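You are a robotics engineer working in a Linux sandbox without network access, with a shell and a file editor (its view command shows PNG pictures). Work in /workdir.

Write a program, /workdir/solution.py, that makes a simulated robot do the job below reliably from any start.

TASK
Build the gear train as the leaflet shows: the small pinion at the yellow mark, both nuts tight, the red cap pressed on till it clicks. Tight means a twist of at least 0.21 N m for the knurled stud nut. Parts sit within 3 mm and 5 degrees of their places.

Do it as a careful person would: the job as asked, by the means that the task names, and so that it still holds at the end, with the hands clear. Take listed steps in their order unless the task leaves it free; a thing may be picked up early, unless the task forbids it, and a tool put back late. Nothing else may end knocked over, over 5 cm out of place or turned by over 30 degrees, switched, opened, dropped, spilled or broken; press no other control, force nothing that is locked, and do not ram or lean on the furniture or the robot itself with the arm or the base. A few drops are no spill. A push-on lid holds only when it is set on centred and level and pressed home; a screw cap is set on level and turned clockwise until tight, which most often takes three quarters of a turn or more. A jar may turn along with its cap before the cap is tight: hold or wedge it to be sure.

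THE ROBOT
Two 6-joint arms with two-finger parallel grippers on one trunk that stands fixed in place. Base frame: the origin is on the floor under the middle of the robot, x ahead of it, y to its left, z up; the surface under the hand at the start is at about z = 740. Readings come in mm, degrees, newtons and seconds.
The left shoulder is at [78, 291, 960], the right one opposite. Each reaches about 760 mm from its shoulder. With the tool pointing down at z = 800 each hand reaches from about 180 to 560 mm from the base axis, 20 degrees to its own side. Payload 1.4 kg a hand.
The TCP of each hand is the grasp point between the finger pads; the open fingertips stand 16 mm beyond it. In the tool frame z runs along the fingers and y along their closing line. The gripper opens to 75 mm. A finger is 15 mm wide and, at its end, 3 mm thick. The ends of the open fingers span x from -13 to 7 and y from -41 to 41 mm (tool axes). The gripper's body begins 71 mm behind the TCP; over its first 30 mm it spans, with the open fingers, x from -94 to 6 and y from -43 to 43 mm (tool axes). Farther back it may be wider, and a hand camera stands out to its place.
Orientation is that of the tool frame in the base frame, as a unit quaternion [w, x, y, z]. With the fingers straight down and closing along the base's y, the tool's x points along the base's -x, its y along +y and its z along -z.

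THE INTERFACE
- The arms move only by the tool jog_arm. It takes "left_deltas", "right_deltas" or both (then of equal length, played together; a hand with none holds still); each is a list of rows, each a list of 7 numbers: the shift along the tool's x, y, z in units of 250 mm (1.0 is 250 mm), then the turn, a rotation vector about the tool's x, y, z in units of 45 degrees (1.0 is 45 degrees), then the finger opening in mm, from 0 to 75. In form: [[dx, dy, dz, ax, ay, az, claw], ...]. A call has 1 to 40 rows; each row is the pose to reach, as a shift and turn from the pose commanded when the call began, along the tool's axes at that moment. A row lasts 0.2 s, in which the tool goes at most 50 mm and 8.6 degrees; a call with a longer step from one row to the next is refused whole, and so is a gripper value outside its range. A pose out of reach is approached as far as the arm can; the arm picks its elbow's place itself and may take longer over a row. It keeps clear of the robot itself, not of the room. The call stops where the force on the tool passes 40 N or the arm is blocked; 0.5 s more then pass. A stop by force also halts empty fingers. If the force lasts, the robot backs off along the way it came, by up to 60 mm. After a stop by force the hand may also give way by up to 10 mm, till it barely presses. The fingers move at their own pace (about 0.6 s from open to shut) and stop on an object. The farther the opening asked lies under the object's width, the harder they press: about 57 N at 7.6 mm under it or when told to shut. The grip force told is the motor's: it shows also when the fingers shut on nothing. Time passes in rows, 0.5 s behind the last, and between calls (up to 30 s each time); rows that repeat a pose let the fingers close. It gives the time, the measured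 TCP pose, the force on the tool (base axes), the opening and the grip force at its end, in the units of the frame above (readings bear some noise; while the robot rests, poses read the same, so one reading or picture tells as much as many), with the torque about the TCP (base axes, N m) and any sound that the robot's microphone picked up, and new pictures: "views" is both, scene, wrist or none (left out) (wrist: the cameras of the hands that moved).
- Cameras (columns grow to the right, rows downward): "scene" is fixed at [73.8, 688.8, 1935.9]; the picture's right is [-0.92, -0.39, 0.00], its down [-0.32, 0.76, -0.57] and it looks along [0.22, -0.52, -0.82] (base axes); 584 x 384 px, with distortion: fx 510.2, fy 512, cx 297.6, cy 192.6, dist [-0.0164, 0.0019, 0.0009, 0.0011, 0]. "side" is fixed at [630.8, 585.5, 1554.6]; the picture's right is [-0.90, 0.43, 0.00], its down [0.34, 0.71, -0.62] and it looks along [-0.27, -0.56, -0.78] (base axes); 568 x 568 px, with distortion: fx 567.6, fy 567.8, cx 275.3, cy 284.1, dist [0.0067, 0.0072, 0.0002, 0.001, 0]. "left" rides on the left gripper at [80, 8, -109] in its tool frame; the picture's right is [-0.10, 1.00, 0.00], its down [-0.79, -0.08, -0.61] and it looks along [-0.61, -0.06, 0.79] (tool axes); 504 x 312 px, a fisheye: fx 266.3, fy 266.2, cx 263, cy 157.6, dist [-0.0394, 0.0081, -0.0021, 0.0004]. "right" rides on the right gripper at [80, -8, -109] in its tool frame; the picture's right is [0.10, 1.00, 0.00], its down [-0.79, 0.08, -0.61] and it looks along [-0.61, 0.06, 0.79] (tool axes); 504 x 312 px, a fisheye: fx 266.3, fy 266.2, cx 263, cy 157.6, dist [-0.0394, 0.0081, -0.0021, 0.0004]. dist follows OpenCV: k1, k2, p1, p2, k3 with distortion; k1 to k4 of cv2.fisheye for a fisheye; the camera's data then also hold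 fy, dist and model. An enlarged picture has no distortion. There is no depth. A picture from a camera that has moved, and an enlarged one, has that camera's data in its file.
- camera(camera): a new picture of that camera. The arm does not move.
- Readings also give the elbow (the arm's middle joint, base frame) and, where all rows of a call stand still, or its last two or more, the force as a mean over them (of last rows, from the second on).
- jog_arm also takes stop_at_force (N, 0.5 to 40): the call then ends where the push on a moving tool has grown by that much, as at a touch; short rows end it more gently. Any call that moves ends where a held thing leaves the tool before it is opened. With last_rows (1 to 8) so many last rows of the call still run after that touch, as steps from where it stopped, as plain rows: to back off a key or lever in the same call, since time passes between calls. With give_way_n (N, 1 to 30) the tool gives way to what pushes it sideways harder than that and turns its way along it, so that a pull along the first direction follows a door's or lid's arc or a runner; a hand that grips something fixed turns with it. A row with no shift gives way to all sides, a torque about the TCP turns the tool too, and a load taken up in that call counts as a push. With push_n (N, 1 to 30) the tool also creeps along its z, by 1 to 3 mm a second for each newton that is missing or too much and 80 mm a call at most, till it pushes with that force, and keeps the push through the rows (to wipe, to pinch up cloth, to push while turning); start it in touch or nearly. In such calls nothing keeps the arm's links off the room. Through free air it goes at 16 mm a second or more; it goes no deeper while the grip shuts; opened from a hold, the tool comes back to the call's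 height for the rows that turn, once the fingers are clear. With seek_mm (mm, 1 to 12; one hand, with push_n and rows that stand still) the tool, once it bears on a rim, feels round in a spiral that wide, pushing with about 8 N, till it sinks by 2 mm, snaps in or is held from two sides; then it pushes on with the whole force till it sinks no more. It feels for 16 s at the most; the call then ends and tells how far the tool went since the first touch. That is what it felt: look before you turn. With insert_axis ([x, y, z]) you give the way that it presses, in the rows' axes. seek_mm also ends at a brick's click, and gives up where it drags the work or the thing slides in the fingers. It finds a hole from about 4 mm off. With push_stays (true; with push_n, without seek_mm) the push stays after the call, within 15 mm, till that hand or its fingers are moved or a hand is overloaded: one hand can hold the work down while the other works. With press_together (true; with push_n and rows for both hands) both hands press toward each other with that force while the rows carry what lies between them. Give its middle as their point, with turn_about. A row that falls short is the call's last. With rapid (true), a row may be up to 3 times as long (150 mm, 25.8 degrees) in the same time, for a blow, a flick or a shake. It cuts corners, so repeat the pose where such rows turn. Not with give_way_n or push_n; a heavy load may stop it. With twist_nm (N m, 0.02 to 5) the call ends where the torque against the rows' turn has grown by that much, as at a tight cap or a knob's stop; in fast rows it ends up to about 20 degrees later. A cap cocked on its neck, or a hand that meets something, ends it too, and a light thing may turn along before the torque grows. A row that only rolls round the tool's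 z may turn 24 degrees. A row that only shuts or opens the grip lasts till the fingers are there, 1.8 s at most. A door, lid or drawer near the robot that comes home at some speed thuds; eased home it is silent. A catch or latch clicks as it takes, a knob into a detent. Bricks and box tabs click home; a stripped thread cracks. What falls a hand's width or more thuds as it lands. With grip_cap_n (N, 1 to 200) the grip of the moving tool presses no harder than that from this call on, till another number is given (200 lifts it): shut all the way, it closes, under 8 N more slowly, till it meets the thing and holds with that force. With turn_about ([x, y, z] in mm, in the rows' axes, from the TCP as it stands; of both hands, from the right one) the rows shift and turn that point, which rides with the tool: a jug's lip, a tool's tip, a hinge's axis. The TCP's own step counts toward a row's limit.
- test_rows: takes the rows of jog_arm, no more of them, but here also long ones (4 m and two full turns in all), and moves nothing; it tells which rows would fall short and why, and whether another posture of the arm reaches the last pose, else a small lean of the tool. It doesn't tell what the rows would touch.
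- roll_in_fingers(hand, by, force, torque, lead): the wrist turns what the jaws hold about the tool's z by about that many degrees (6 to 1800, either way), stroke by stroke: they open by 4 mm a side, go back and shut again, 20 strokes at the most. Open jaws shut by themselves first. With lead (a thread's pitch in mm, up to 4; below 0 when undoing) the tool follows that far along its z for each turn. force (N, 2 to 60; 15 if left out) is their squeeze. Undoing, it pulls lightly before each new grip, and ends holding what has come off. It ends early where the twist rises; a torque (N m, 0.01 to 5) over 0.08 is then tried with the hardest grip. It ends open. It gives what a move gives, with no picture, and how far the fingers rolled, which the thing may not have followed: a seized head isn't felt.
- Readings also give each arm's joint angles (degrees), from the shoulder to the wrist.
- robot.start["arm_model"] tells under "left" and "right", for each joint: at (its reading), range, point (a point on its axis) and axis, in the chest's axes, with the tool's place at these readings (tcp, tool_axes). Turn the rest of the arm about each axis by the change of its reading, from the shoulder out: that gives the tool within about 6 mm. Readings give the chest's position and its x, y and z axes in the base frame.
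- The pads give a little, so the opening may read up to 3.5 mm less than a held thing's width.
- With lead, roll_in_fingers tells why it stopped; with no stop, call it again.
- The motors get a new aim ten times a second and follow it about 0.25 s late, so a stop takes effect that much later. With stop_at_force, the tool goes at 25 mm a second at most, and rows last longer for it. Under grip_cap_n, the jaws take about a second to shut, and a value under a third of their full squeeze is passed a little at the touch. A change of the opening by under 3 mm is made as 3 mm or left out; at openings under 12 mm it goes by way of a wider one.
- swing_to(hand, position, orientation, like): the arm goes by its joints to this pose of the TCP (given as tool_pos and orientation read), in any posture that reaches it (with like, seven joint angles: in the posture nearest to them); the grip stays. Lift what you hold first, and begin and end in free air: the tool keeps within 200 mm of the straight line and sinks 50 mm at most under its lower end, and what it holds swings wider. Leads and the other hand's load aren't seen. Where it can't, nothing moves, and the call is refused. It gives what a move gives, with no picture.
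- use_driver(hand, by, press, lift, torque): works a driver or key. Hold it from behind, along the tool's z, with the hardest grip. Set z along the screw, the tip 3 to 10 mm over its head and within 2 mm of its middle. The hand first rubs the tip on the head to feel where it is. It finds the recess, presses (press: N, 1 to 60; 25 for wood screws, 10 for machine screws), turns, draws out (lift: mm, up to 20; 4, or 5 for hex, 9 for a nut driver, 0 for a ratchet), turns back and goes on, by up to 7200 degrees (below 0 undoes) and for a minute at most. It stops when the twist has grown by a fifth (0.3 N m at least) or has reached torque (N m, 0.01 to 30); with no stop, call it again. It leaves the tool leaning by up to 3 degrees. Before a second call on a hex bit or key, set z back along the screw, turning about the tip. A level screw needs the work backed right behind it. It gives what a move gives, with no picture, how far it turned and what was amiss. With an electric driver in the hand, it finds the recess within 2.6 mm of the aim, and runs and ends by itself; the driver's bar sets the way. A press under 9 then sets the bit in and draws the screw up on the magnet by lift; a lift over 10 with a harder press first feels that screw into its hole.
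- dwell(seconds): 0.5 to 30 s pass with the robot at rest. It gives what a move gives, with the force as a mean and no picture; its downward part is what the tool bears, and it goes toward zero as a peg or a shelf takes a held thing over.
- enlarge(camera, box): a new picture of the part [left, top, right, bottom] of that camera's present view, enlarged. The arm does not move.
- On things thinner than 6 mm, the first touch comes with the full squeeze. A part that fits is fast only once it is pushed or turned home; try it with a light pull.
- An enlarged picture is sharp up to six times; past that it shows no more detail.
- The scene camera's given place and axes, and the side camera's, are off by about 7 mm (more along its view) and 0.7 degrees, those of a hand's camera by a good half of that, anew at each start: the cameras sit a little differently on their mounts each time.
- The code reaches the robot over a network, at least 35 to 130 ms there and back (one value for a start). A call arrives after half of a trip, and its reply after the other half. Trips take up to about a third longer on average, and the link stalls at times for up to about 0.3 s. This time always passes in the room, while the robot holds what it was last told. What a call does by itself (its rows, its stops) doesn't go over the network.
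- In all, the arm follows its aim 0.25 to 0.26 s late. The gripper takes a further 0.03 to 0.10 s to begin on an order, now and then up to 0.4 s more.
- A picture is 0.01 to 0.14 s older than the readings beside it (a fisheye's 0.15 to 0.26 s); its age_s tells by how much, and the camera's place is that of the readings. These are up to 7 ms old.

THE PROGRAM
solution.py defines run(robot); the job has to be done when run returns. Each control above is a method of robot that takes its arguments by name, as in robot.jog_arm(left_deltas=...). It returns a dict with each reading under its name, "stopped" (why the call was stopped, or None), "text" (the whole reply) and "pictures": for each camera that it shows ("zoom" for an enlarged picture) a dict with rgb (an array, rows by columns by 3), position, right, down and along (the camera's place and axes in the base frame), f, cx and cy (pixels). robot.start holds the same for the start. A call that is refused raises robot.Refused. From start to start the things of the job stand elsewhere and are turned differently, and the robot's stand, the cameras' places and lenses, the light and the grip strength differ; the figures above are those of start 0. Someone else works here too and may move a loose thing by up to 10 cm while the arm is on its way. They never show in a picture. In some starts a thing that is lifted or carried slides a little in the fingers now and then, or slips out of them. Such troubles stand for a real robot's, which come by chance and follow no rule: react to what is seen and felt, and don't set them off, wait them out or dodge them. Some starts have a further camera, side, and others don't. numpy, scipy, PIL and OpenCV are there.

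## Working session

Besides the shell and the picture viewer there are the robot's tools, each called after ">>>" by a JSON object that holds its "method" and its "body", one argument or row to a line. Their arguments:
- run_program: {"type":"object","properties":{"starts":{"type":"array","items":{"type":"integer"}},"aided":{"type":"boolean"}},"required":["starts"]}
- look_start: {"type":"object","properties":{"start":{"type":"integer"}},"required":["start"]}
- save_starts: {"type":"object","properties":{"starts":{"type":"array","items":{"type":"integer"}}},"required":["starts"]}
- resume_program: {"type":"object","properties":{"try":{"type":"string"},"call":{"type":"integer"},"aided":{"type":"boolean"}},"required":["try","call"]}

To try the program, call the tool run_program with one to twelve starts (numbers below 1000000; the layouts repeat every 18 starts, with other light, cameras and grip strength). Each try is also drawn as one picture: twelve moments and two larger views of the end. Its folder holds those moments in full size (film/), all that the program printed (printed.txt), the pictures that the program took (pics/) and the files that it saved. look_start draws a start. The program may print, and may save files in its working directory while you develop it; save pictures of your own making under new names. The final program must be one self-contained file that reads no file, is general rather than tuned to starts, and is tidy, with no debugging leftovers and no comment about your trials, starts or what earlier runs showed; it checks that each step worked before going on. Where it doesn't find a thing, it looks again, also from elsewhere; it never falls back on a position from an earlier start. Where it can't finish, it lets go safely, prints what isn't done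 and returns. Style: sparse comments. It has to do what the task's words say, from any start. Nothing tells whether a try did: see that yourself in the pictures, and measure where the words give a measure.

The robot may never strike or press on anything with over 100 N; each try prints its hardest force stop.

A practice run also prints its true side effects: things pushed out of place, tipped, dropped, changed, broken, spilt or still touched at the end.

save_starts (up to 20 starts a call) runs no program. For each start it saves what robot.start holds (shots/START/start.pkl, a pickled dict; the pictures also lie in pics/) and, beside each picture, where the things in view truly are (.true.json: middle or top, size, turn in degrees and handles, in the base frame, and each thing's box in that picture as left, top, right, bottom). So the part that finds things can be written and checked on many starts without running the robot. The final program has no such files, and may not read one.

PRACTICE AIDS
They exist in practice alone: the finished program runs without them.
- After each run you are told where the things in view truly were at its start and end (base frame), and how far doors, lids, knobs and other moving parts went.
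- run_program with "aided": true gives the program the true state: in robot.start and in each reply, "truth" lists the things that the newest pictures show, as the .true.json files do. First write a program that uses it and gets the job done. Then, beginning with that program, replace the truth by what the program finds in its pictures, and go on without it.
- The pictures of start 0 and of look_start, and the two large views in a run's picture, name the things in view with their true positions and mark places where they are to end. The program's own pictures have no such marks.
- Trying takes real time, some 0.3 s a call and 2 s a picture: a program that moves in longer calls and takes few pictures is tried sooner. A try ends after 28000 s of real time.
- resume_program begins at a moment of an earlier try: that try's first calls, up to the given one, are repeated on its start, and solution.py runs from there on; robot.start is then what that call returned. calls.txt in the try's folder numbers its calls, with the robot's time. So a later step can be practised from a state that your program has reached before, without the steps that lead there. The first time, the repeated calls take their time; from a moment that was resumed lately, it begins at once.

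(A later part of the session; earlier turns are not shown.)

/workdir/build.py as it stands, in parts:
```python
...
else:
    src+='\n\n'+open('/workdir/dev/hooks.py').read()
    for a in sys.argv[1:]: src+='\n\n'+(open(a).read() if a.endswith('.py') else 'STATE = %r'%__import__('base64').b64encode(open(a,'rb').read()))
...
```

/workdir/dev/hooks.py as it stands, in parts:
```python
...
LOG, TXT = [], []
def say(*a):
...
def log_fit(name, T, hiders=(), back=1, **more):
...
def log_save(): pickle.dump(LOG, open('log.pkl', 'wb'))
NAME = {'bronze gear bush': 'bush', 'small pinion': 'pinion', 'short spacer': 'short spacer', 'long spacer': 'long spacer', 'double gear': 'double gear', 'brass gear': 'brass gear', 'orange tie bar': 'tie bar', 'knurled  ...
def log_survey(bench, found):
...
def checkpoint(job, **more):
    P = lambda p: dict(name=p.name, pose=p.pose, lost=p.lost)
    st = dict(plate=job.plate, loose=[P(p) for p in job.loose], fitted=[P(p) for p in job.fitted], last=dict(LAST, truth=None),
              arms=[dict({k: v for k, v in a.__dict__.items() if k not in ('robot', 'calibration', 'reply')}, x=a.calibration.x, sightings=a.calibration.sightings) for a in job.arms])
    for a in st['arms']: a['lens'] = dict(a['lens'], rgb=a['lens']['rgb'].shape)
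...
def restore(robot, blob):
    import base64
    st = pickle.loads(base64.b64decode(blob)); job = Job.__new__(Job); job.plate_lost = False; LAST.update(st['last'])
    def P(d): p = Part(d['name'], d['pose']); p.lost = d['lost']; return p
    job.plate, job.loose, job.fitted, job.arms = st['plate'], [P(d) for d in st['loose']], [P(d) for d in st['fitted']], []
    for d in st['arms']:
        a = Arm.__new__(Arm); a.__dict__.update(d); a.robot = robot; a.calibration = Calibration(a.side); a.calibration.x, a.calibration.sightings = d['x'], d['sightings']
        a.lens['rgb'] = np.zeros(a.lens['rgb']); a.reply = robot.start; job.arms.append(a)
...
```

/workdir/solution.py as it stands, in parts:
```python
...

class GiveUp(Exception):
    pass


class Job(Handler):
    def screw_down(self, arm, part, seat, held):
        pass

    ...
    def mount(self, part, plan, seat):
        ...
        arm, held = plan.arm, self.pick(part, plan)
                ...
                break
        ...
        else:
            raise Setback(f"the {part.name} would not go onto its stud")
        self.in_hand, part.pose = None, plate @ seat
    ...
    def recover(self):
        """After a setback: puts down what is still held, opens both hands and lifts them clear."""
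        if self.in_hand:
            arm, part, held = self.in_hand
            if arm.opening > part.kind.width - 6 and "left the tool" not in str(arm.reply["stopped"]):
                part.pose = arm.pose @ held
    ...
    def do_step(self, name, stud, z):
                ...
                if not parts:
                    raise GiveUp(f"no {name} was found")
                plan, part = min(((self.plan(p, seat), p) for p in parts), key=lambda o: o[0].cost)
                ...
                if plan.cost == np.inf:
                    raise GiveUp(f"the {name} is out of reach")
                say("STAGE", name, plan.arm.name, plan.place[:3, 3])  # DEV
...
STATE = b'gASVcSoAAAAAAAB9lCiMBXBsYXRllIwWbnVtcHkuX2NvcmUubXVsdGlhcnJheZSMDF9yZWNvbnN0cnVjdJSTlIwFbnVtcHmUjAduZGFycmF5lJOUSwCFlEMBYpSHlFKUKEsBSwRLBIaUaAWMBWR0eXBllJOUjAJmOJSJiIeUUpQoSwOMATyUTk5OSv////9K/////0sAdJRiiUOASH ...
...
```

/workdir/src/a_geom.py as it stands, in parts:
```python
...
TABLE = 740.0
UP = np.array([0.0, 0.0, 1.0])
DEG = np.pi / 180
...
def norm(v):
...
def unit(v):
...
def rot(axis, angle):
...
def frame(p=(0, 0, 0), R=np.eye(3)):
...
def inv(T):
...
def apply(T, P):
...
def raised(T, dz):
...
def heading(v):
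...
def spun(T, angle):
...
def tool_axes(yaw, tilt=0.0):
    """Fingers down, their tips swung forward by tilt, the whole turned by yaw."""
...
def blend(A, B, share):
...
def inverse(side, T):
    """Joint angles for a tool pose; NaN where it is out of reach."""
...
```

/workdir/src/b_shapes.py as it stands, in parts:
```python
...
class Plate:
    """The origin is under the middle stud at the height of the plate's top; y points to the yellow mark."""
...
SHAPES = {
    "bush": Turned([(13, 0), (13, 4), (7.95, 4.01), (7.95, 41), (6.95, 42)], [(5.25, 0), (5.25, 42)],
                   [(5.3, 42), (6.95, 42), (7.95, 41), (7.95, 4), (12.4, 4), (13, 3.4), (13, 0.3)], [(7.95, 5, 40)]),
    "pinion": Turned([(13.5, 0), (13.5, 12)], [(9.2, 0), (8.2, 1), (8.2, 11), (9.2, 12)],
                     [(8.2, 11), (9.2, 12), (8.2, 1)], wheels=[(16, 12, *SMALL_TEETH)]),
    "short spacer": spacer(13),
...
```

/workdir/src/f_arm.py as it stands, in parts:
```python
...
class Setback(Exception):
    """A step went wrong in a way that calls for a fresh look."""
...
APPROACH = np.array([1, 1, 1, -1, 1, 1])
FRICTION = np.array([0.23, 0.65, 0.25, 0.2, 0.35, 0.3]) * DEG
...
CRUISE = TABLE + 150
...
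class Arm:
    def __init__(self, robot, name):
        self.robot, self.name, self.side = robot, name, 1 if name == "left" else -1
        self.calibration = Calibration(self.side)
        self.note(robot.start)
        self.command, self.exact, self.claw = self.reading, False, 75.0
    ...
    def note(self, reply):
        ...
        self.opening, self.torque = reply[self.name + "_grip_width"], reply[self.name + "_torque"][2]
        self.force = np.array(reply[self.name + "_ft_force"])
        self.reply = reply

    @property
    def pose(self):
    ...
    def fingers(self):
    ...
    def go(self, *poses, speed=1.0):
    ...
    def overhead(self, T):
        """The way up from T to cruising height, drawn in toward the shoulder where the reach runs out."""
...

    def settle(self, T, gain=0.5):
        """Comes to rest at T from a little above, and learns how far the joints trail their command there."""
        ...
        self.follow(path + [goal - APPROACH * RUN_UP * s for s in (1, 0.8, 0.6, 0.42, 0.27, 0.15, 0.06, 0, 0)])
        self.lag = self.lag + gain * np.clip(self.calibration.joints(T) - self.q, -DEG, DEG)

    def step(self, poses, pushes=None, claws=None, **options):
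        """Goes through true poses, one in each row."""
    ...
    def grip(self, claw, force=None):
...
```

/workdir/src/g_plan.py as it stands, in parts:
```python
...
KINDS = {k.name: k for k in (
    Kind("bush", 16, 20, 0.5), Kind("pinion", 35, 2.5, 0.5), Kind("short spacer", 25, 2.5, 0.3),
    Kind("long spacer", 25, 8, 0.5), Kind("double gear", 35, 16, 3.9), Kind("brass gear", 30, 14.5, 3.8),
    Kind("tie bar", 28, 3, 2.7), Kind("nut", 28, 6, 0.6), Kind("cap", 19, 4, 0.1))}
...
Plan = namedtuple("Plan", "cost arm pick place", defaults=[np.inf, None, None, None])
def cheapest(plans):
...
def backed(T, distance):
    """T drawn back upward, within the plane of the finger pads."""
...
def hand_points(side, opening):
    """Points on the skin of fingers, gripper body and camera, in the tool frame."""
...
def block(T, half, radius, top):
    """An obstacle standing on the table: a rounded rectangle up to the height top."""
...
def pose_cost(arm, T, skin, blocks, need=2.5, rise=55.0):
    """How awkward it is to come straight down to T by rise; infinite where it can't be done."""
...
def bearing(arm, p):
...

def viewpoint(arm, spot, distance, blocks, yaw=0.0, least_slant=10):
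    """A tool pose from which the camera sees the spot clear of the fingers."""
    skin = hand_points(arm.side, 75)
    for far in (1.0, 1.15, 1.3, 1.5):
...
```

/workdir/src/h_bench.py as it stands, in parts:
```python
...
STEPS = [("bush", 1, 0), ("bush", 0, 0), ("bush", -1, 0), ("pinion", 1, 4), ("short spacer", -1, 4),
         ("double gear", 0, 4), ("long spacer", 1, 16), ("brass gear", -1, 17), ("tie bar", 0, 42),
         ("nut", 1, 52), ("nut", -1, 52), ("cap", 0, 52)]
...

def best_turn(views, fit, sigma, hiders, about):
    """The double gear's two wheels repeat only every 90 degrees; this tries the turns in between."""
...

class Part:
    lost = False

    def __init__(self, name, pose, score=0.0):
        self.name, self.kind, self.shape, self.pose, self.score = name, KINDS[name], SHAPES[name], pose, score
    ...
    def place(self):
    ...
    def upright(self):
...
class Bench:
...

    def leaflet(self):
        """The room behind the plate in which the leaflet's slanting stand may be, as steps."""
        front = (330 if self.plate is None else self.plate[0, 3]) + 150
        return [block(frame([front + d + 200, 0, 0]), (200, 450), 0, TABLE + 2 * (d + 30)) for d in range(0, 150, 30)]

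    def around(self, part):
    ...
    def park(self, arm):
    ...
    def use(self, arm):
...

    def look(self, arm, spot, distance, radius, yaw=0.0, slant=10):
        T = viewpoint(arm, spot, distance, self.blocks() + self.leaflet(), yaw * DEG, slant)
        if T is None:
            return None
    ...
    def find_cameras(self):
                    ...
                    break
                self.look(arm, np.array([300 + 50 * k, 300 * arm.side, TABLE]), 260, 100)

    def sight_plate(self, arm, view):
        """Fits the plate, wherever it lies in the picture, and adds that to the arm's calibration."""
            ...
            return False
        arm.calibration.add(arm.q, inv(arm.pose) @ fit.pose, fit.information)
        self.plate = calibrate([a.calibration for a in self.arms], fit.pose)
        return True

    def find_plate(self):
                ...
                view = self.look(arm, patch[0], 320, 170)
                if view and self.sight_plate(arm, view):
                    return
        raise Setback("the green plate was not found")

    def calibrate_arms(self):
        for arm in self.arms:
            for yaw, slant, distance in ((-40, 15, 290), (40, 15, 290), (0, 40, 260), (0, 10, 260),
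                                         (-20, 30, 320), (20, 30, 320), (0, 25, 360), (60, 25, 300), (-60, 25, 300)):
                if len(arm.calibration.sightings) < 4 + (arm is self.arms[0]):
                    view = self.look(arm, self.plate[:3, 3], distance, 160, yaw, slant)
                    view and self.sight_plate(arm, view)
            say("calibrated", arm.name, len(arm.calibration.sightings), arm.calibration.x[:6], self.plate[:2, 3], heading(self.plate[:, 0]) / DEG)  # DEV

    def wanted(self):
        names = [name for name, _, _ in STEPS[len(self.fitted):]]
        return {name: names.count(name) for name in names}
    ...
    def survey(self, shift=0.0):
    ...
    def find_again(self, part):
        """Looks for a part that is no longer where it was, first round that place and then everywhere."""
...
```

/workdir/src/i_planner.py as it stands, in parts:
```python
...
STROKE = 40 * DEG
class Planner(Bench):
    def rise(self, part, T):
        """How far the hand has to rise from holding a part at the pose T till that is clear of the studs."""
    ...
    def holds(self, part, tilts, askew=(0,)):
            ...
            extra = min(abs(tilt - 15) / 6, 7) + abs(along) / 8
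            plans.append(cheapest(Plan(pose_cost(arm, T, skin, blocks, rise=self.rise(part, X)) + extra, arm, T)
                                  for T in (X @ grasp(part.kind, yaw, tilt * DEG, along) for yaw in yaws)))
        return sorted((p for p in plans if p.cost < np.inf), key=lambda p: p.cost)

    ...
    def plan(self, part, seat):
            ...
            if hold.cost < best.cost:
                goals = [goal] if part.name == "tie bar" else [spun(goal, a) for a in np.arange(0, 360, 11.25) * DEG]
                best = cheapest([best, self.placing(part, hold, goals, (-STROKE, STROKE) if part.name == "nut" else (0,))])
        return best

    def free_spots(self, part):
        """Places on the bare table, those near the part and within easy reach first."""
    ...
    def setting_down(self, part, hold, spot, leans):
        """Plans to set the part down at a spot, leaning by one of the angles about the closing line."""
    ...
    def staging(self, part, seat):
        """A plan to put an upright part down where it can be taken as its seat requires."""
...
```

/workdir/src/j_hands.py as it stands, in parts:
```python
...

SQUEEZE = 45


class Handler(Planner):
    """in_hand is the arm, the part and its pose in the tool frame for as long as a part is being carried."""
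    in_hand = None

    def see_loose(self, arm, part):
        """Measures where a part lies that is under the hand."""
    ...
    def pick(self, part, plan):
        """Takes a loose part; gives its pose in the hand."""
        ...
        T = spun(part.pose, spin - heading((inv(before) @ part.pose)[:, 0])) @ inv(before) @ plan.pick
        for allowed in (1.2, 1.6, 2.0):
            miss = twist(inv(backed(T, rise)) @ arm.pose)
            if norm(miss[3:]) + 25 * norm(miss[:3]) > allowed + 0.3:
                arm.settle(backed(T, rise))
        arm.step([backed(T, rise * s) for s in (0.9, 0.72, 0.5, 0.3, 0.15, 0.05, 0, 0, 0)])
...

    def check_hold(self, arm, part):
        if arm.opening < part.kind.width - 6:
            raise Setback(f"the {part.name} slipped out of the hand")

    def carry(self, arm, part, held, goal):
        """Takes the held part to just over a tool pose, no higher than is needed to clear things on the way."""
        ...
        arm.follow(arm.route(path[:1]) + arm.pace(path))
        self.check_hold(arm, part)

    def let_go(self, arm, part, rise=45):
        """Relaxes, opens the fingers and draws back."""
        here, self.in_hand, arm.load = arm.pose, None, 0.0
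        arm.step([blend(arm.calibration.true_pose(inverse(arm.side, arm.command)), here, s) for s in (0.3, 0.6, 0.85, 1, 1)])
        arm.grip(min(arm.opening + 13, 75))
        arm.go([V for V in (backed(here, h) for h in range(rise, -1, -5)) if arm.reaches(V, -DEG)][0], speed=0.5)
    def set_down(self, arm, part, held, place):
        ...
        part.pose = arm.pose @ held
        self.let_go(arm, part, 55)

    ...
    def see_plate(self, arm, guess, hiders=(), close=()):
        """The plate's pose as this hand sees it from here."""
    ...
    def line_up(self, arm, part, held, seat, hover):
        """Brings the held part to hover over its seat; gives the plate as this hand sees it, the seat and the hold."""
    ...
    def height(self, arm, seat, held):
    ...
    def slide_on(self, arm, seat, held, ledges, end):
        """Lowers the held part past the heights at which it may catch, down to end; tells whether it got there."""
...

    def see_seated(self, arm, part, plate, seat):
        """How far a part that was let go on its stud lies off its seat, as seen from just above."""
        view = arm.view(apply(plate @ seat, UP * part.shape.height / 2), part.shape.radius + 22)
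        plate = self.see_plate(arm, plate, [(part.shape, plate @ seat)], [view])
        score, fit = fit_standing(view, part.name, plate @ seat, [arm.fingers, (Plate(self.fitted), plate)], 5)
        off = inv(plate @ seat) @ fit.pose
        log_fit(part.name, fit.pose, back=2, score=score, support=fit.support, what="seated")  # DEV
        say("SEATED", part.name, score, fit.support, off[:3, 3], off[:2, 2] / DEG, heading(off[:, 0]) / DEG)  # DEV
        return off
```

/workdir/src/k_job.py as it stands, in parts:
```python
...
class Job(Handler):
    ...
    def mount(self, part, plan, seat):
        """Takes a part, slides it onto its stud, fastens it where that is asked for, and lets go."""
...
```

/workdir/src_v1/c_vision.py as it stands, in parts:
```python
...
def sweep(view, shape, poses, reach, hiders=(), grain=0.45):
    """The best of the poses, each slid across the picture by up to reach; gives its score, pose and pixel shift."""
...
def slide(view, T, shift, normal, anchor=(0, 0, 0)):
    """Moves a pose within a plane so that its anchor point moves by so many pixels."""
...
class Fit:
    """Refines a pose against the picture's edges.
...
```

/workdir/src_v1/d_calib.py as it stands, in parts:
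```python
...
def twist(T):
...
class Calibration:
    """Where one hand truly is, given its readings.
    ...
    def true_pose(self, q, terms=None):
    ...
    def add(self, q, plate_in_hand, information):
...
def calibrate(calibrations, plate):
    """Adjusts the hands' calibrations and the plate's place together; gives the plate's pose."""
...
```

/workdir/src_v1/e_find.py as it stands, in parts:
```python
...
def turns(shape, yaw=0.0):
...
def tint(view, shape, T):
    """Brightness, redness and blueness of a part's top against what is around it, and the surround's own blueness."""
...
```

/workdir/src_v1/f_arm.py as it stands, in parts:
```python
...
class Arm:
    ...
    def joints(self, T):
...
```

```bash
cd /workdir; python - <<'E'
import re
def sub(f,a,b,n=1):
    s=open(f).read(); assert s.count(a)>=1,(f,a); open(f,'w').write(s.replace(a,b) if n==0 else s.replace(a,b,n))

# sounds
sub('src/f_arm.py','''        self.calibration = Calibration(self.side)
        self.note''','''        self.calibration, self.clicked = Calibration(self.side), False
        self.note''')
sub('src/f_arm.py','''        self.force = np.array(reply[self.name + "_ft_force"])
        self.reply = reply
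''','''        self.force = np.array(reply[self.name + "_ft_force"])  # DEV
        self.clicked |= bool(re.search(r"heard:.*(snap|click)", reply["text"]))
        self.reply = reply
''')
sub('src/f_arm.py','''        self.lag = self.lag + gain * np.clip(self.calibration.joints(T) - self.q, -DEG, DEG)

''','''        self.learn(T, 0.5)

    def learn(self, T, gain):
        self.lag = self.lag + gain * np.clip(self.calibration.joints(T) - self.q, -DEG, DEG)

    def miss(self, T):
        off = twist(inv(T) @ self.pose)
        return norm(off[3:]) + 25 * norm(off[:3])

''')
sub('src/f_arm.py','def settle(self, T, gain=0.5):','def settle(self, T):')
sub('src/j_hands.py','''        for allowed in (1.2, 1.6, 2.0):
            miss = twist(inv(backed(T, rise)) @ arm.pose)
            if norm(miss[3:]) + 25 * norm(miss[:3]) > allowed + 0.3:
''','''        for allowed in (1.5, 1.9, 2.3):
            if arm.miss(backed(T, rise)) > allowed:
''')

# leaflet
s=open('src/g_plan.py').read()
s=s[:s.index('\n\ndef viewpoint')]
open('src/g_plan.py','w').write(s)
sub('src/h_bench.py','''    def leaflet(self):
        """The room behind the plate in which the leaflet's slanting stand may be, as steps."""
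        front = (330 if self.plate is None else self.plate[0, 3]) + 150
        return [block(frame([front + d + 200, 0, 0]), (200, 450), 0, TABLE + 2 * (d + 30)) for d in range(0, 150, 30)]
''','''    def into_leaflet(self, P, free_to=0.0):
        """How far points reach into the room behind the plate in which the leaflet's slanting stand may be."""
        front = max((330 if self.plate is None else self.plate[0, 3]) + 140, free_to)
        return max(0, (P[:, 0] - front - (P[:, 2] - TABLE) / 2)[np.abs(P[:, 1]) < 400].max(initial=0))
''')
sub('src/h_bench.py','''    def look(self, arm, spot, distance, radius, yaw=0.0, slant=10):
        T = viewpoint(arm, spot, distance, self.blocks() + self.leaflet(), yaw * DEG, slant)
''','''    def viewpoint(self, arm, spot, distance, yaw, least_slant):
        """A tool pose from which the camera sees the spot clear of the fingers."""
        skin, blocks = hand_points(arm.side, 75), self.blocks()
        for far, slant in product((1.0, 1.15, 1.3, 1.5), range(least_slant, 50, 5)):
            R = tool_axes(bearing(arm, spot) + yaw * DEG, (slant - 7) * DEG)
            T = frame(spot - R @ (arm.mount[:3, 3] + far * distance * unit(arm.mount[:3, :3] @ [0, -0.58, 1])), R)
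            clear = T[2, 3] > CRUISE - 10 and not self.into_leaflet(apply(T, skin) + [20, 0, 0])
            if clear and np.isfinite(pose_cost(arm, T, skin, blocks, 15, 20)):
                return T
        return None

    def look(self, arm, spot, distance, radius, yaw=0.0, slant=10):
        T = self.viewpoint(arm, spot, distance, yaw, slant)
''')
sub('src/i_planner.py','''            plans.append(cheapest(Plan(pose_cost(arm, T, skin, blocks, rise=self.rise(part, X)) + extra, arm, T)
''','''            plans.append(cheapest(Plan(pose_cost(arm, T, skin, blocks, rise=self.rise(part, X)) + extra
                                       + self.into_leaflet(apply(T, skin), X[0, 3] + part.shape.radius) / 2, arm, T)
''')
E
cat dev/t24.py; (python dev/t24.py 0 > /tmp/a0.txt & python dev/t24.py 1 > /tmp/a1.txt; wait); cat /tmp/a0.txt /tmp/a1.txt | cut -c1-260
```

```text
from lib import *
import json
def bench(k):
    class R: start=pickle.load(open(f'/workdir/shots/{k}/start.pkl','rb'))
    b=Planner(R);seen={}
    for f in glob.glob(f'/workdir/shots/{k}/pics/*.true.json'):
        for t in json.load(open(f))['things']: seen[t['name'],tuple(t['centre'])]=t
    th=list(seen.values());C=[t['centre'] for t in th if 'quad' in t['name']][0];b.plate=frame([*C[:2],Plate.level])
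    b.loose=[Part(NAME[t['name']],frame([*t['centre'][:2],TABLE],rot(2,t['yaw']*DEG))) for t in th if t['name'] in NAME];return b
def tl(T): return np.arctan2(T[2,0],-T[2,2])/DEG*-1
if __name__=='__main__':
  for k in range(int(sys.argv[1]),18,2):
    b=bench(k);out=[];t0=time.time()
    for name,stud,z in STEPS:
        seat=frame([0,52*stud,z],rot(2,-90*DEG));opts=[(b.plan(p,seat),p) for p in b.loose if p.name==name]
        if not opts: out.append('?');b.fitted.append(Part(name,seat));continue
        pl,part=min(opts,key=lambda o:o[0][0]);s=''
        if not np.isfinite(pl[0]):
            st=b.staging(part,seat)
            if np.isfinite(st[0]): s='[%s%.0f]'%(st.arm.name[0],tl(st.pick));part.pose=st.place@inv(st.pick)@part.pose;pl=b.plan(part,seat)
        if name=='tie bar' and pl.arm: s+='(%.0f)'%apply(inv(part.pose)@pl.pick,PAD_TIP)[0]
        out.append(s+('%s%.0f:%.0f'%(pl[1].name[0],tl(pl.pick),pl[0]) if np.isfinite(pl[0]) else 'NONE'))
        b.loose.remove(part);part.pose=seat;b.fitted.append(part)
    print(k,b.plate[:2,3],' '.join(out),'%.0fs'%(time.time()-t0))
0 [405. -50.] l15:2 r30:4 l30:4 l15:3 l15:3 r15:1 l15:2 r15:0 (0)r15:6 l15:3 r20:5 r15:3 3s
2 [455.   0.] l15:1 l15:1 r15:1 l15:2 r15:3 r15:0 l20:2 r15:0 (26)r20:9 l15:3 l40:8 r15:3 4s
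4 [405. -50.] l15:1 l15:2 r15:2 l15:3 l15:4 r15:0 l15:2 r15:0 (-0)r15:5 l15:3 l30:7 r20:4 4s
6 [405.   0.] l15:1 r15:2 r15:2 l15:2 l15:3 r15:0 r15:2 r15:1 [r15](-26)l30:9 l15:3 l15:4 r15:4 7s
8 [355. -50.] l15:2 l40:6 r-0:7 l15:3 r15:3 r15:0 l15:2 r15:1 (-26)r10:9 l15:3 l15:4 r20:4 4s
10 [ 405. -100.] r15:1 r15:2 r15:2 l15:3 l25:5 r15:0 l15:2 r15:1 (-0)r15:5 r15:3 l30:7 r15:3 4s
12 [455.  50.] l15:1 l15:1 l20:2 l15:2 l20:3 r20:1 l15:2 r15:1 (26)r15:8 l15:3 l20:4 r20:4 3s
14 [405. 100.] l15:1 l15:1 l20:2 l15:2 l15:3 r20:2 l15:1 r15:1 (26)r15:6 l15:3 l15:3 r25:6 3s
16 [455. -50.] l15:1 r15:2 l25:3 l15:2 r25:4 r15:0 l20:3 r15:1 [r15](26)r-5:13 l15:3 r25:6 r15:3 5s
1 [355.   0.] l15:2 l15:2 l15:3 l15:2 r15:3 r15:1 l15:2 r15:1 (0)r15:6 l15:3 l15:4 r15:4 4s
3 [ 305. -100.] r15:2 l15:3 r-0:6 r15:3 r15:3 r15:2 l15:3 r15:1 (-0)r15:5 l15:4 r20:4 r15:4 4s
5 [355.   0.] l15:1 l15:2 l15:2 l15:3 l15:3 r15:1 l15:2 r15:1 (0)r15:5 l15:3 l15:4 r15:4 3s
7 [405. -50.] r15:1 l15:2 l20:3 l15:2 l15:3 r15:0 l15:2 r15:1 (-26)r15:8 l15:3 l20:5 r15:3 3s
9 [ 355. -100.] l15:2 l15:2 r-0:6 l15:3 r15:3 r15:1 r15:2 r15:1 (0)r15:5 r15:3 l20:5 r15:3 4s
11 [505. -50.] l20:2 r15:2 l35:5 l20:3 l35:6 r15:0 l20:2 r15:1 [r40](-0)r15:5 l20:4 l40:8 r15:3 5s
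13 [355. 100.] l15:1 l15:1 l15:3 l15:2 l15:3 r15:1 l15:1 r15:1 (-26)l15:6 l15:3 l15:4 l15:4 4s
15 [405. -50.] l15:1 l15:2 r20:2 l15:2 r15:3 r15:1 l15:2 r15:1 (0)r15:7 l15:3 l20:5 r20:4 4s
17 [405.   0.] l15:2 l20:2 r20:2 l15:2 l20:4 r15:1 l15:2 r15:1 (0)r15:6 l15:3 l20:5 r15:4 3s
```

```bash
cd /workdir; python - <<'E'
def sub(f,a,b,n=1):
    s=open(f).read(); assert s.count(a)>=1,(f,a); open(f,'w').write(s.replace(a,b) if n==0 else s.replace(a,b,n))
s=open('src/h_bench.py').read()
a=s.index('def best_turn'); b=s.index('class Part:')
s=s[:a]+'''def refine(view, name, T, sigma, hiders, prior):
    shape = SHAPES[name]
    sigma = [*sigma[:2], 10 if shape.period else 0.01, *sigma[2:]]
    fit = Fit([view], shape, T, sigma, [2, 1.2, 0.8, 0.5][name != "tie bar":], hiders, prior=prior)
    if name != "double gear":
        return fit
    # Its two wheels repeat together only every 90 degrees.
    return max((Fit([view], shape, spun(fit.pose, a * DEG), sigma, [0.8, 0.5], hiders) for a in range(0, 90, 10)),
               key=lambda f: f.support)


def fit_standing(view, name, guess, hiders, reach):
    """Fits an upright part near a guess; gives the sweep's score and the fit."""
    shape = SHAPES[name]
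    spins = [a * DEG + f for a in range(-6, 7, 2) for f in (0, np.pi)] if name == "tie bar" else turns(shape)
    score, T, shift = sweep(view, shape, [spun(raised(guess, dz), a) for a in spins for dz in (-3, 0, 3)], reach, hiders)
    T = slide(view, T, shift, UP, UP * shape.height * 0.7)
    return score, refine(view, name, T, [0.7, 0.7, 20, 20, 2.5], hiders, frame([*T[:2, 3], guess[2, 3]], T[:3, :3]))


def fit_on_stud(view, name, seat, hiders, highest):
    """Fits a part that is somewhere on its stud; gives the sweep's score and the fit."""
    poses = [spun(raised(seat, h), a) for h in np.arange(0, highest, 2.0) for a in turns(SHAPES[name])]
    score, T, _ = sweep(view, SHAPES[name], poses, 1.2, hiders)
    return score, refine(view, name, T, [1.5, 1.5, 0.3, 0.3, 6], hiders, T)


'''+s[b:]
open('src/h_bench.py','w').write(s)
sub('src/h_bench.py','''class Part:
    lost = False
''','''class Part:
    """rise is how far above its seat the part is, if it is on its stud."""
    lost, rise, fastened = False, None, False
''')
sub('src/h_bench.py','''    def look(self, arm, spot, distance, radius, yaw=0.0, slant=10):
        T = self.viewpoint(arm, spot, distance, yaw, slant)
        if T is None:
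            return None
        self.use(arm)
        arm.settle(T)
        return arm.view(spot, radius)
''','''    def face(self, arm, spot, distance, yaw=0.0, slant=10):
        T = self.viewpoint(arm, spot, distance, yaw, slant)
        if T is not None:
            self.use(arm)
            arm.settle(T)
        return T is not None

    def look(self, arm, spot, distance, radius, yaw=0.0, slant=10):
        return arm.view(spot, radius) if self.face(arm, spot, distance, yaw, slant) else None

    def arms_for(self, spot):
        return sorted(self.arms, key=lambda arm: -arm.side * spot[1])
''')
s=open('src/j_hands.py').read()
a=s.index('    def see_seated')
s=s[:a]+'''    def see_seated(self, arm, part, plate, seat):
        """Looks whether a part that is not held is on its stud, and how high."""
        shape, top = part.shape, stud_top(part.name, seat)
        view = arm.view(apply(plate @ seat, UP * (shape.height + top / 2) / 2), max(shape.radius, top / 2) + 22)
        plate = self.see_plate(arm, plate, [(shape, plate @ seat)], [view])
        score, fit = fit_on_stud(view, part.name, plate @ seat, [arm.fingers, (Plate(self.fitted), plate)], top)
        off = inv(plate @ seat) @ fit.pose
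        log_fit(part.name, fit.pose, back=2, score=score, support=fit.support, what="seated")  # DEV
        say("SEATED", part.name, score, fit.support, off[:3, 3], off[:2, 2] / DEG, heading(off[:, 0]) / DEG, tint(view, shape, fit.pose)[:3])  # DEV
        part.lost = score < 0.15 or fit.support < 0.62 or norm(off[:2, 3]) > 2.5
        part.rise = None if part.lost else off[2, 3]
        if not part.lost:
            part.pose = upright(self.plate @ seat @ off)
'''
open('src/j_hands.py','w').write(s)
sub('src/j_hands.py','''SQUEEZE = 45

''','''SQUEEZE = 45


def stud_top(name, seat):
    """How far above a seat the stud ends."""
    return Plate.studs[1 if name == "tie bar" else round(seat[1, 3] / 52)] - seat[2, 3]

''')
sub('src/j_hands.py','''        here, self.in_hand, arm.load = arm.pose, None, 0.0
        arm.step([blend(arm.calibration.true_pose(inverse(arm.side, arm.command)), here, s) for s in (0.3, 0.6, 0.85, 1, 1)])
''','''        here, commanded = arm.pose, arm.calibration.true_pose(inverse(arm.side, arm.command) - arm.lag)
        self.in_hand, arm.load = None, 0.0
        arm.step([blend(commanded, here, s) for s in (0.3, 0.6, 0.85, 1, 1)])
''')
sub('src/j_hands.py','def let_go(self, arm, part, rise=45):','def let_go(self, arm, rise=45):')
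sub('src/j_hands.py','self.let_go(arm, part, 55)','self.let_go(arm, 55)\n        part.lost = False')
sub('src/i_planner.py','''                goals = [goal] if part.name == "tie bar" else [spun(goal, a) for a in np.arange(0, 360, 11.25) * DEG]
''','''                goals = [goal] if part.name == "tie bar" else [spun(goal, a) for a in np.arange(0, 360, 11.25) * DEG]
                goals = goals if part.rise is None else [raised(part.pose, -part.rise)]
''')
E
cat > src/k_job.py <<'E'


# ---------------------------------------------------------------- the job

THREAD, PITCH, TIGHT = 9.0, 1.5, 0.32


class GiveUp(Exception):
    pass


class Job(Handler):
    def screw_down(self, arm, seat, held, height):
        """Turns a nut clockwise, stroke by stroke, till it has twice resisted the tightening torque."""
        def tool(angle):
            return spun(raised(seat, max(height, 0) + 1), angle) @ inv(held)

        arm.lag, resisted = arm.lag - APPROACH * FRICTION, 0
        angle, gap = 0.0, KINDS["nut"].gap(13)
        for stroke in range(int(height / PITCH * np.pi / STROKE) + 14):
            arm.grip(gap)
            for start, allowed in ((angle, 2.5), (STROKE - 15 * DEG, 3), (STROKE - 15 * DEG, 4), (STROKE - 15 * DEG, 5)):
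                way = np.r_[sweep_of(angle, start), sweep_of(start, STROKE), STROKE, STROKE]
                arm.step([tool(a) for a in way])
                angle = STROKE
                arm.learn(tool(STROKE), 0.7)
                say("   return", twist(inv(tool(STROKE)) @ arm.pose)[3:], arm.miss(tool(STROKE)))  # DEV
                if arm.miss(tool(STROKE)) < allowed:
                    break
            arm.grip(0, SQUEEZE)
            self.check_hold(arm, KINDS["nut"])
            way = np.r_[sweep_of(STROKE, -STROKE, 2 if resisted else 6.5), -STROKE]
            try:
                arm.step([tool(a) for a in way], [-3 * UP * (height > THREAD - 1.5)] * len(way), twist_nm=TIGHT)
                resisted = 0
            except Setback:
                if "twist" not in str(arm.reply["stopped"]):
                    raise
                resisted += 1
            off = inv(seat) @ arm.pose @ held
            say("   stroke", stroke, height, off[:3, 3], heading(off[:, 0]) / DEG, arm.torque, arm.force, arm.opening)  # DEV
            angle = heading(off[:, 0])
            height -= PITCH * (STROKE - angle) / (2 * np.pi)
            if resisted == 2:
                return
        raise Setback("the nut does not get tight")

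    def press_home(self, arm, seat, held):
        here, last = raised(seat, self.height(arm, seat, held)) @ inv(held), 0
        for force in (4, 8, 11, 14, 17, 20, 24, 28):
            if not arm.clicked:
                arm.step([here] * 5, np.outer(np.minimum(np.linspace(last, 2 * force - last, 6)[1:], force), -UP))
                last = force
                say("cap", force, self.height(arm, seat, held))  # DEV
        arm.step([here] * 5, np.outer(np.linspace(last, 0, 5), -UP))
        if not arm.clicked:
            raise Setback("the cap did not click")

    def put_on(self, arm, part, held, seat):
        """Slides the held part onto its stud; gives the plate as this hand sees it, the seat and the hold."""
        top, z = stud_top(part.name, seat), seat[2, 3]
        ledges = {"bush": [top], "tie bar": [top], "double gear": [42 - z, 16 - z], "nut": [], "cap": []}.get(part.name, [42 - z])
        end = {"nut": THREAD, "cap": 5}.get(part.name, 0)
        if part.rise is None:
            self.carry(arm, part, held, self.plate @ raised(seat, top + 5) @ inv(held))
        for attempt in range(5):
            if part.rise is None:
                plate, seat, held = self.line_up(arm, part, held, seat, top + 5)
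            else:
                plate = raised(part.pose, -part.rise) @ inv(seat)
            if part.rise is not None and part.rise < end + 1.5 or self.slide_on(arm, plate @ seat, held, ledges, end):
                return plate, seat, held
            part.rise = None
            arm.go(plate @ raised(seat, top + 12) @ inv(held), speed=0.4)
            seat = spun(seat, 0.37 * part.shape.pitch)
        raise Setback(f"the {part.name} would not go onto its stud")

    def mount(self, part, plan, seat):
        """Takes a part, slides it onto its stud, fastens it where that is asked for, lets go and looks."""
        arm, held = plan.arm, self.pick(part, plan)
        if part.name != "tie bar":
            seat = frame(seat[:3, 3], upright(inv(self.plate) @ plan.place @ held)[:3, :3])
        arm.clicked, lag = False, arm.lag
        plate, seat, held = self.put_on(arm, part, held, seat)
        self.in_hand, part.pose = None, plate @ seat
        checkpoint(self, part=part, arm=arm, plate=plate, seat=seat, held=held)  # DEV
        try:
            if part.name == "nut":
                self.screw_down(arm, plate @ seat, held, THREAD if part.rise is None else part.rise)
            if part.name == "cap":
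                self.press_home(arm, plate @ seat, held)
            part.fastened = True
            self.let_go(arm)
        finally:
            arm.lag = lag
        self.see_seated(arm, part, plate, seat)

    def recover(self):
        """After a setback: puts down what is still held, opens both hands and lifts them clear."""
        if self.in_hand:
            (arm, part, held), self.in_hand = self.in_hand, None
            part.pose, part.rise = arm.pose @ held, None
            if arm.opening > part.kind.width - 6 and "left the tool" not in str(arm.reply["stopped"]):
                hold = Plan(0, arm, arm.pose)
                plan = cheapest(p for spot in self.free_spots(part)[:12] for p in self.setting_down(part, hold, spot, [0]))
                if plan.cost < np.inf:
                    self.set_down(arm, part, held, plan.place)
            else:
                part.pose = frame([*part.place[:2], TABLE])
        for arm in self.arms:
            arm.load = 0.0
            if arm.claw < 10:
                arm.grip(min(max(arm.opening + 13, 40), 75))
            if arm.overhead(arm.pose):
                arm.go(*arm.overhead(arm.pose), speed=0.6)

    def locate(self, part, seat):
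        """Finds a part that has got lost: on its stud, if it was near that, or else anywhere."""
        spot = (self.plate @ seat)[:3, 3] + UP * 15
        if norm((part.place - spot)[:2]) < 90:
            for arm, yaw in zip(self.arms_for(spot), (0, 0)):
                if part.lost and self.face(arm, spot, 190, yaw, 20):
                    self.see_seated(arm, part, self.plate, seat)
        if part.lost:
            part.fastened = False
            self.find_again(part)

    def advance(self, name, seat):
        """Does the next thing that is needed to get a part onto its seat; tells whether one is there."""
        if self.plate_lost:
            self.find_plate_again()
        for part in [p for p in self.loose if p.lost and p.name == name]:
            self.locate(part, seat)
        parts = [p for p in self.loose if p.name == name]
        parts = [p for p in parts if p.rise is not None] or parts
        if not parts:
            self.survey()
            raise Setback(f"no {name} was found")
        part = parts[0]
        if part.rise is not None and part.rise < 1.8 and (part.fastened or name not in ("nut", "cap")):
            self.loose.remove(part)
            part.pose = frame(seat[:3, 3], (inv(self.plate) @ part.pose)[:3, :3])
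            self.fitted.append(part)
            return True
        plan, part = min(((self.plan(p, seat), p) for p in parts), key=lambda option: option[0].cost)
        if plan.cost < np.inf:
            say("PLAN", name, plan.cost, plan.arm.name, np.degrees(plan.arm.calibration.joints(plan.pick)), np.degrees(plan.arm.calibration.joints(plan.place)))  # DEV
            self.mount(part, plan, seat)
            return False
        plan = self.staging(part, seat)
        if plan.cost == np.inf:
            raise GiveUp(f"the {name} is out of reach")
        say("STAGE", name, plan.arm.name, plan.place[:3, 3])  # DEV
        self.set_down(plan.arm, part, self.pick(part, plan), plan.place)
        return False

    def persist(self, what, action, tries):
        """Repeats an action till it reports success, recovering from setbacks on the way."""
        upset = False
        for _ in range(tries):
            try:
                if upset:
                    self.recover()
                upset = False
                if action():
                    return
            except Setback as setback:
                upset = True
                say("SETBACK", setback)  # DEV
                print(f"{what}: {str(setback)[:70]}")
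        raise GiveUp(f"{what} did not work out")

    def assemble(self):
        self.persist("finding the cameras", self.find_cameras, 3)
        self.persist("finding the plate", self.find_plate, 3)
        self.persist("calibrating the arms", self.calibrate_arms, 3)
        shifts = iter((0, 40, -40, 0))
        self.persist("finding the parts", lambda: self.survey(next(shifts)), 4)
        for name, stud, z in STEPS:
            seat = frame([0, 52 * stud, z], rot(2, -90 * DEG))
            self.persist(f"fitting the {name}", lambda: self.advance(name, seat), 16)

    def withdraw(self):
        for arm in self.arms:
            self.park(arm)
        return True


def run(robot):
    job = Job(robot)
    log_start(robot)  # DEV
    try:
        job.assemble()
        print("The gear train is built.")
    except GiveUp as reason:
        print(f"Stopped: {reason}. Not fitted: {', '.join(name for name, _, _ in STEPS[len(job.fitted):])}.")
    try:
        job.persist("clearing the hands", lambda: job.recover() or job.withdraw(), 3)
    except GiveUp as reason:
        print(f"Stopped: {reason}.")
E
python - <<'E'
import os; os.chdir('/workdir')
def sub(f,a,b,n=1):
    s=open(f).read(); assert s.count(a)>=1,(f,a); open(f,'w').write(s.replace(a,b) if n==0 else s.replace(a,b,n))
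sub('src/k_job.py','''class GiveUp(Exception):
    pass
''','''class GiveUp(Exception):
    pass


def arc(start, end, step=6.5):
    return np.linspace(start, end, 1 + int(np.ceil(abs(end - start) / (step * DEG))))[1:]
''')
sub('src/k_job.py','sweep_of','arc',0)
sub('src/j_hands.py','''    def check_hold(self, arm, part):
        if arm.opening < part.kind.width - 6:
            raise Setback(f"the {part.name} slipped out of the hand")''','''    def check_hold(self, arm, kind):
        if arm.opening < kind.width - 6:
            raise Setback(f"the {kind.name} slipped out of the hand")''')
sub('src/j_hands.py','self.check_hold(arm, part)','self.check_hold(arm, part.kind)',0)
sub('src/h_bench.py','''                self.look(arm, np.array([300 + 50 * k, 300 * arm.side, TABLE]), 260, 100)
''','''                self.face(arm, np.array([300 + 50 * k, 300 * arm.side, TABLE]), 260)
        return True
''')
sub('src/h_bench.py','''                if view and self.sight_plate(arm, view):
                    return
        raise Setback("the green plate was not found")
''','''                if view and self.sight_plate(arm, view):
                    return True
        return False

    def find_plate_again(self):
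        self.plate_lost = not self.find_plate()
        if self.plate_lost:
            raise Setback("the green plate was not found")
''')
sub('src/h_bench.py','''        arm.calibration.add(arm.q, inv(arm.pose) @ fit.pose, fit.information)
        self.plate = calibrate([a.calibration for a in self.arms], fit.pose)
''','''        if self.plate_lost:
            self.plate = upright(raised(fit.pose, Plate.level - fit.pose[2, 3]))
        else:
            arm.calibration.add(arm.q, inv(arm.pose) @ fit.pose, fit.information)
            self.plate = calibrate([a.calibration for a in self.arms], fit.pose)
''')
sub('src/h_bench.py','''heading(self.plate[:, 0]) / DEG)  # DEV

    def wanted''','''heading(self.plate[:, 0]) / DEG)  # DEV
        return all(len(arm.calibration.sightings) >= 3 for arm in self.arms)

    def wanted''')
open('dev/hooks.py','a').write('''def log_start(robot): LOG.append(dict(kind='start', truth=robot.start.get('truth')))
''')
sub('dev/hooks.py',"P = lambda p: dict(name=p.name, pose=p.pose, lost=p.lost)","P = lambda p: dict(name=p.name, pose=p.pose, lost=p.lost, rise=p.rise, fastened=p.fastened)")
sub('dev/hooks.py',"def P(d): p = Part(d['name'], d['pose']); p.lost = d['lost']; return p","def P(d): p = Part(d['name'], d['pose']); p.__dict__.update(d); return p")
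sub('dev/hooks.py',"a = Arm.__new__(Arm); a.__dict__.update(d)","a = Arm.__new__(Arm); a.clicked = False; a.__dict__.update(d)")
E
cat > dev/x4.py <<'E'
def run(robot):
    b, m = restore(robot, STATE); arm, seat, held, plate = m['arm'], m['seat'], m['held'], m['plate']
    b.screw_down(arm, plate @ seat, held, THREAD)
    b.let_go(arm); b.see_seated(arm, m['part'], plate, seat)
E
python build.py dev/x4.py runs/017_start31/state_263.pkl
```

```text
1708 lines
```

>>> {"method": "resume_program", "body": {
  "try": "017_start31",
  "call": 263,
  "aided": true
}}

```text
start 31: the program ran to its end; ended at 784 s after 112 calls; force stops 0; side effects: gear nut1 is still touched; picture: runs/019_start31/film.png
truly, at the start (base frame, mm): bronze gear bush middle [460.0, 288.0, 761.0], turned 150.0 degrees; bronze gear bush middle [253.0, 132.0, 761.0], turned 161.0 degrees; bronze gear bush middle [224.0, 203.0, 761.0], turned 115.0 degrees; small pinion middle [343.0, 291.0, 746.0], turned 161.0 degrees; short spacer middle [450.0, 234.0, 746.0], turned 137.0 degrees; long spacer middle [435.0, 375.0, 752.0], turned -13.0 degrees; double gear middle [318.0, -107.0, 758.0], turned 176.0 degrees; brass gear middle [279.0, -222.0, 752.0], turned -58.0 degrees; orange tie bar middle [493.0, -36.0, 745.0], turned -79.0 degrees; knurled stud nut middle [532.0, 236.0, 749.0], turned 9.0 degrees; knurled stud nut middle [562.0, 358.0, 749.0], turned -108.0 degrees; red dust cap middle [407.0, -118.0, 748.0], turned -2.0 degrees; green gear quadrant middle [355.0, 100.0, 784.0], turned -90.0 degrees; leaflet middle [699.0, 80.0, 873.0], turned -98.0 degrees
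truly, at the end (base frame, mm): bronze gear bush middle [355.0, 152.0, 783.0], turned 125.0 degrees; bronze gear bush middle [355.0, 100.0, 783.0], turned -167.0 degrees; bronze gear bush middle [355.0, 48.0, 783.0], turned 160.0 degrees; small pinion middle [355.0, 152.0, 772.0], turned 162.0 degrees; short spacer middle [355.0, 48.0, 772.0], turned 104.0 degrees; long spacer middle [355.0, 152.0, 790.0], turned -78.0 degrees; double gear middle [355.0, 100.0, 784.0], turned -167.0 degrees; brass gear middle [355.0, 48.0, 791.0], turned -20.0 degrees; orange tie bar middle [355.0, 100.0, 809.0], turned -90.0 degrees; knurled stud nut middle [532.0, 236.0, 749.0], turned 9.0 degrees; knurled stud nut middle [355.0, 152.0, 823.0], turned -150.0 degrees; red dust cap middle [407.0, -118.0, 748.0], turned -2.0 degrees; green gear quadrant middle [355.0, 100.0, 784.0], turned -90.0 degrees; leaflet middle [699.0, 80.0, 873.0], turned -98.0 degrees
CRASH ^^^^^^^^^^^^^^^^^^^^^^^^^^^^^^^^^^^^^^^^^^^^^^^^^^^^^^^^^
  File "solution.py", line 726, in follow
    raise Setback(self.reply["stopped"] or "a pose was out of reach")
<run_path>.Setback: stopped in row 6 (left hand): the torque grew by the amount asked; the commanded pose is now the measured one
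```

```bash
cd /workdir; cut -c1-170 runs/019_start31/trace.txt | head -70
```

```text
  511 c265 p96    return [-0.44 -0.72 -1.31] 1.95
  516 c267 p96    stroke 0 9.00 [ 0.67  1.01 10.51] -39.24 0.05 [-1.4  0.5  2. ] 26.80
  521 c269 p96    return [-0.74 -0.44 -0.23] 0.96
  526 c271 p96    stroke 1 8.67 [0.76 1.45 9.12] -39.24 0.04 [-0.3 -0.4  3.4] 26.40
  531 c273 p96    return [0.71 1.3  1.73] 2.34
  536 c275 p96    stroke 2 8.34 [0.31 0.07 8.21] -39.50 0.02 [-0.6  0.8  1.5] 26.40
  541 c277 p96    return [1.69 1.25 0.93] 2.44
  546 c279 p96    stroke 3 8.01 [0.37 0.58 8.89] -39.07 0.02 [-1.1  0.   1.5] 26.80
  551 c281 p96    return [-0.5  -1.32 -1.72] 2.43
  556 c283 p96    stroke 4 7.68 [0.46 1.17 9.88] -39.49 0.01 [-2.4  0.7  3.4] 26.40
  561 c285 p96    return [-1.1  -0.11 -0.37] 1.32
  566 c287 p96    stroke 5 7.35 [0.67 2.2  8.3 ] -39.38 0.04 [-1.4  0.3 -0.7] 26.40
  571 c289 p96    return [-1.17 -0.09  0.24] 1.23
  576 c291 p96    stroke 6 7.02 [0.54 1.32 8.  ] -39.64 0.03 [-1.9 -0.4 -0.6] 26.80
  581 c293 p96    return [0.75 0.29 0.22] 0.85
  586 c295 p96    stroke 7 6.69 [0.11 0.17 7.58] -39.82 0.01 [-2.1 -0.7  0.4] 26.40
  591 c297 p96    return [-0.34 -0.48 -0.87] 1.21
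  597 c299 p96    stroke 8 6.35 [0.32 0.98 7.4 ] -39.49 0.06 [-1.8 -0.4 -0.2] 26.60
  602 c301 p96    return [0.52 0.32 0.22] 0.76
  606 c303 p96    stroke 9 6.02 [0.43 0.88 6.69] -39.30 0.02 [-1.4  0.5 -0.3] 26.80
  611 c305 p96    return [-1.2  -0.32 -0.61] 1.51
  616 c307 p96    stroke 10 5.69 [0.79 2.08 7.09] -39.36 0.00 [-1.8  0.2  1.2] 26.40
  621 c309 p96    return [0.46 0.61 0.37] 0.92
  626 c311 p96    stroke 11 5.36 [0.36 0.75 5.38] -39.32 0.05 [-2.8  1.  -0.4] 26.60
  631 c313 p96    return [1.14 0.34 1.4 ] 1.91
  636 c315 p96    stroke 12 5.03 [0.53 0.39 5.28] -39.46 0.08 [-1.3  0.6 -1.7] 26.80
  641 c317 p96    return [-0.24 -1.02 -0.33] 1.25
  646 c319 p96    stroke 13 4.70 [0.43 1.42 5.69] -39.47 0.03 [-1.   0.2  0.6] 26.40
  651 c321 p96    return [ 0.22  0.59 -0.18] 0.80
  656 c323 p96    stroke 14 4.37 [0.23 0.76 5.98] -39.06 0.04 [-1.9  0.8  0.9] 26.80
  661 c325 p96    return [ 0.97 -0.32 -0.09] 1.12
  666 c327 p96    stroke 15 4.04 [0.13 0.34 5.19] -39.49 -0.01 [-1.6  0.3 -0.2] 26.80
  671 c329 p96    return [-0.42  0.2  -0.29] 0.68
  676 c331 p96    stroke 16 3.71 [0.43 1.69 4.5 ] -39.49 0.09 [-3.  -0.3 -0.4] 26.40
  681 c333 p96    return [-0.01  0.49  0.1 ] 0.64
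  686 c335 p96    stroke 17 3.38 [0.51 1.02 4.1 ] -39.49 0.07 [-1.9 -0.5 -0.2] 26.80
  691 c337 p96    return [-0.92 -1.41 -0.52] 1.92
  696 c339 p96    stroke 18 3.04 [0.77 2.11 4.71] -39.22 0.05 [-1.7 -0.6  1. ] 26.80
  700 c341 p96    return [ 0.01  0.35 -0.49] 0.62
  706 c343 p96    stroke 19 2.71 [0.52 1.37 3.5 ] -39.32 0.06 [-1.5 -0.4  0.5] 26.40
  710 c345 p96    return [-0.05 -1.32  0.54] 1.58
  715 c347 p96    stroke 20 2.38 [0.38 1.5  2.61] -39.10 0.01 [-1.  -0.5  0.2] 26.80
  720 c349 p96    return [-0.32  0.48  0.57] 0.98
  725 c351 p96    stroke 21 2.05 [0.6  1.45 2.43] -39.27 0.03 [-1.5  0.3 -0.1] 26.60
  730 c353 p96    return [1.12 0.5  0.56] 1.52
  735 c355 p96    stroke 22 1.72 [ 0.08 -0.37  1.68] -39.41 0.00 [-0.4  0.1  0.7] 26.40
  740 c357 p96    return [-0.75 -0.14  0.21] 0.95
  745 c359 p96    stroke 23 1.39 [0.65 1.85 2.12] -39.39 0.05 [-0.8  0.6  0.6] 26.80
  750 c361 p96    return [ 0.64  0.75 -0.51] 1.20
  755 c363 p96    stroke 24 1.06 [0.26 0.14 2.09] -39.06 0.02 [-0.8  0.   0.1] 26.60
  760 c365 p96    return [ 1.17 -0.29  0.26] 1.34
  765 c367 p96    stroke 25 0.73 [0.18 0.74 0.99] -39.48 0.08 [-1.6  0.8  0.2] 26.40
  770 c369 p96    return [-0.85 -0.07  0.23] 0.90
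  775 c371 p96    stroke 26 0.40 [0.81 2.16 1.61] -39.38 0.03 [-1.7 -0.9 -0.6] 26.80
  780 c373 p96    return [-0.42 -0.25 -1.14] 1.39
  784 c375 p96   reply left stopped in row 6 (left hand): the torque grew by the amount asked; the commanded pose is now the measured one ['stopped in row 6 (left hand): 
  784 c375 p96 Traceback (most recent call last):
  File "solution.py", line 1705, in run
    try: _run(robot)
         ~~~~^^^^^^^
  File "solution.py", line 1697, in run
    b.screw_down(arm, plate @ seat, held, THREAD)
    ~~~~~~~~~~~~^^^^^^^^^^^^^^^^^^^^^^^^^^^^^^^^^
  File "solution.py", line 1482, in screw_down
    arm.step([tool(a) for a in way], [-3 * UP * (height > THREAD - 1.5)] * len(way), twist_nm=TIGHT)
    ~~~~~~~~^^^^^^^^^^^^^^^^^^^^^^^^^^^^^^^^^^^^^^^^^^^^^^^^^^^^^^^^^^^^^^^^^^^^^^^^^^^^^^^^^^^^^^^^
  File "solution.py", line 796, in step
    self.follow([self.aim(T, push) for T, push in zip(poses, pushes)], claws, **options)
    ~~~~~~~~~~~^^^^^^^^^^^^^^^^^^^^^^^^^^^^^^^^^^^^^^^^^^^^^^^^^^^^^^^^^^^^^^^^^^^^^^^^^
  File "solution.py", line 726, in follow
```

```bash
cd /workdir; sed -i 's/if "twist" not in str(arm.reply\["stopped"\]):/if "torque grew" not in str(arm.reply["stopped"]):/' src/k_job.py; python build.py
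```

```text
1700 lines
```

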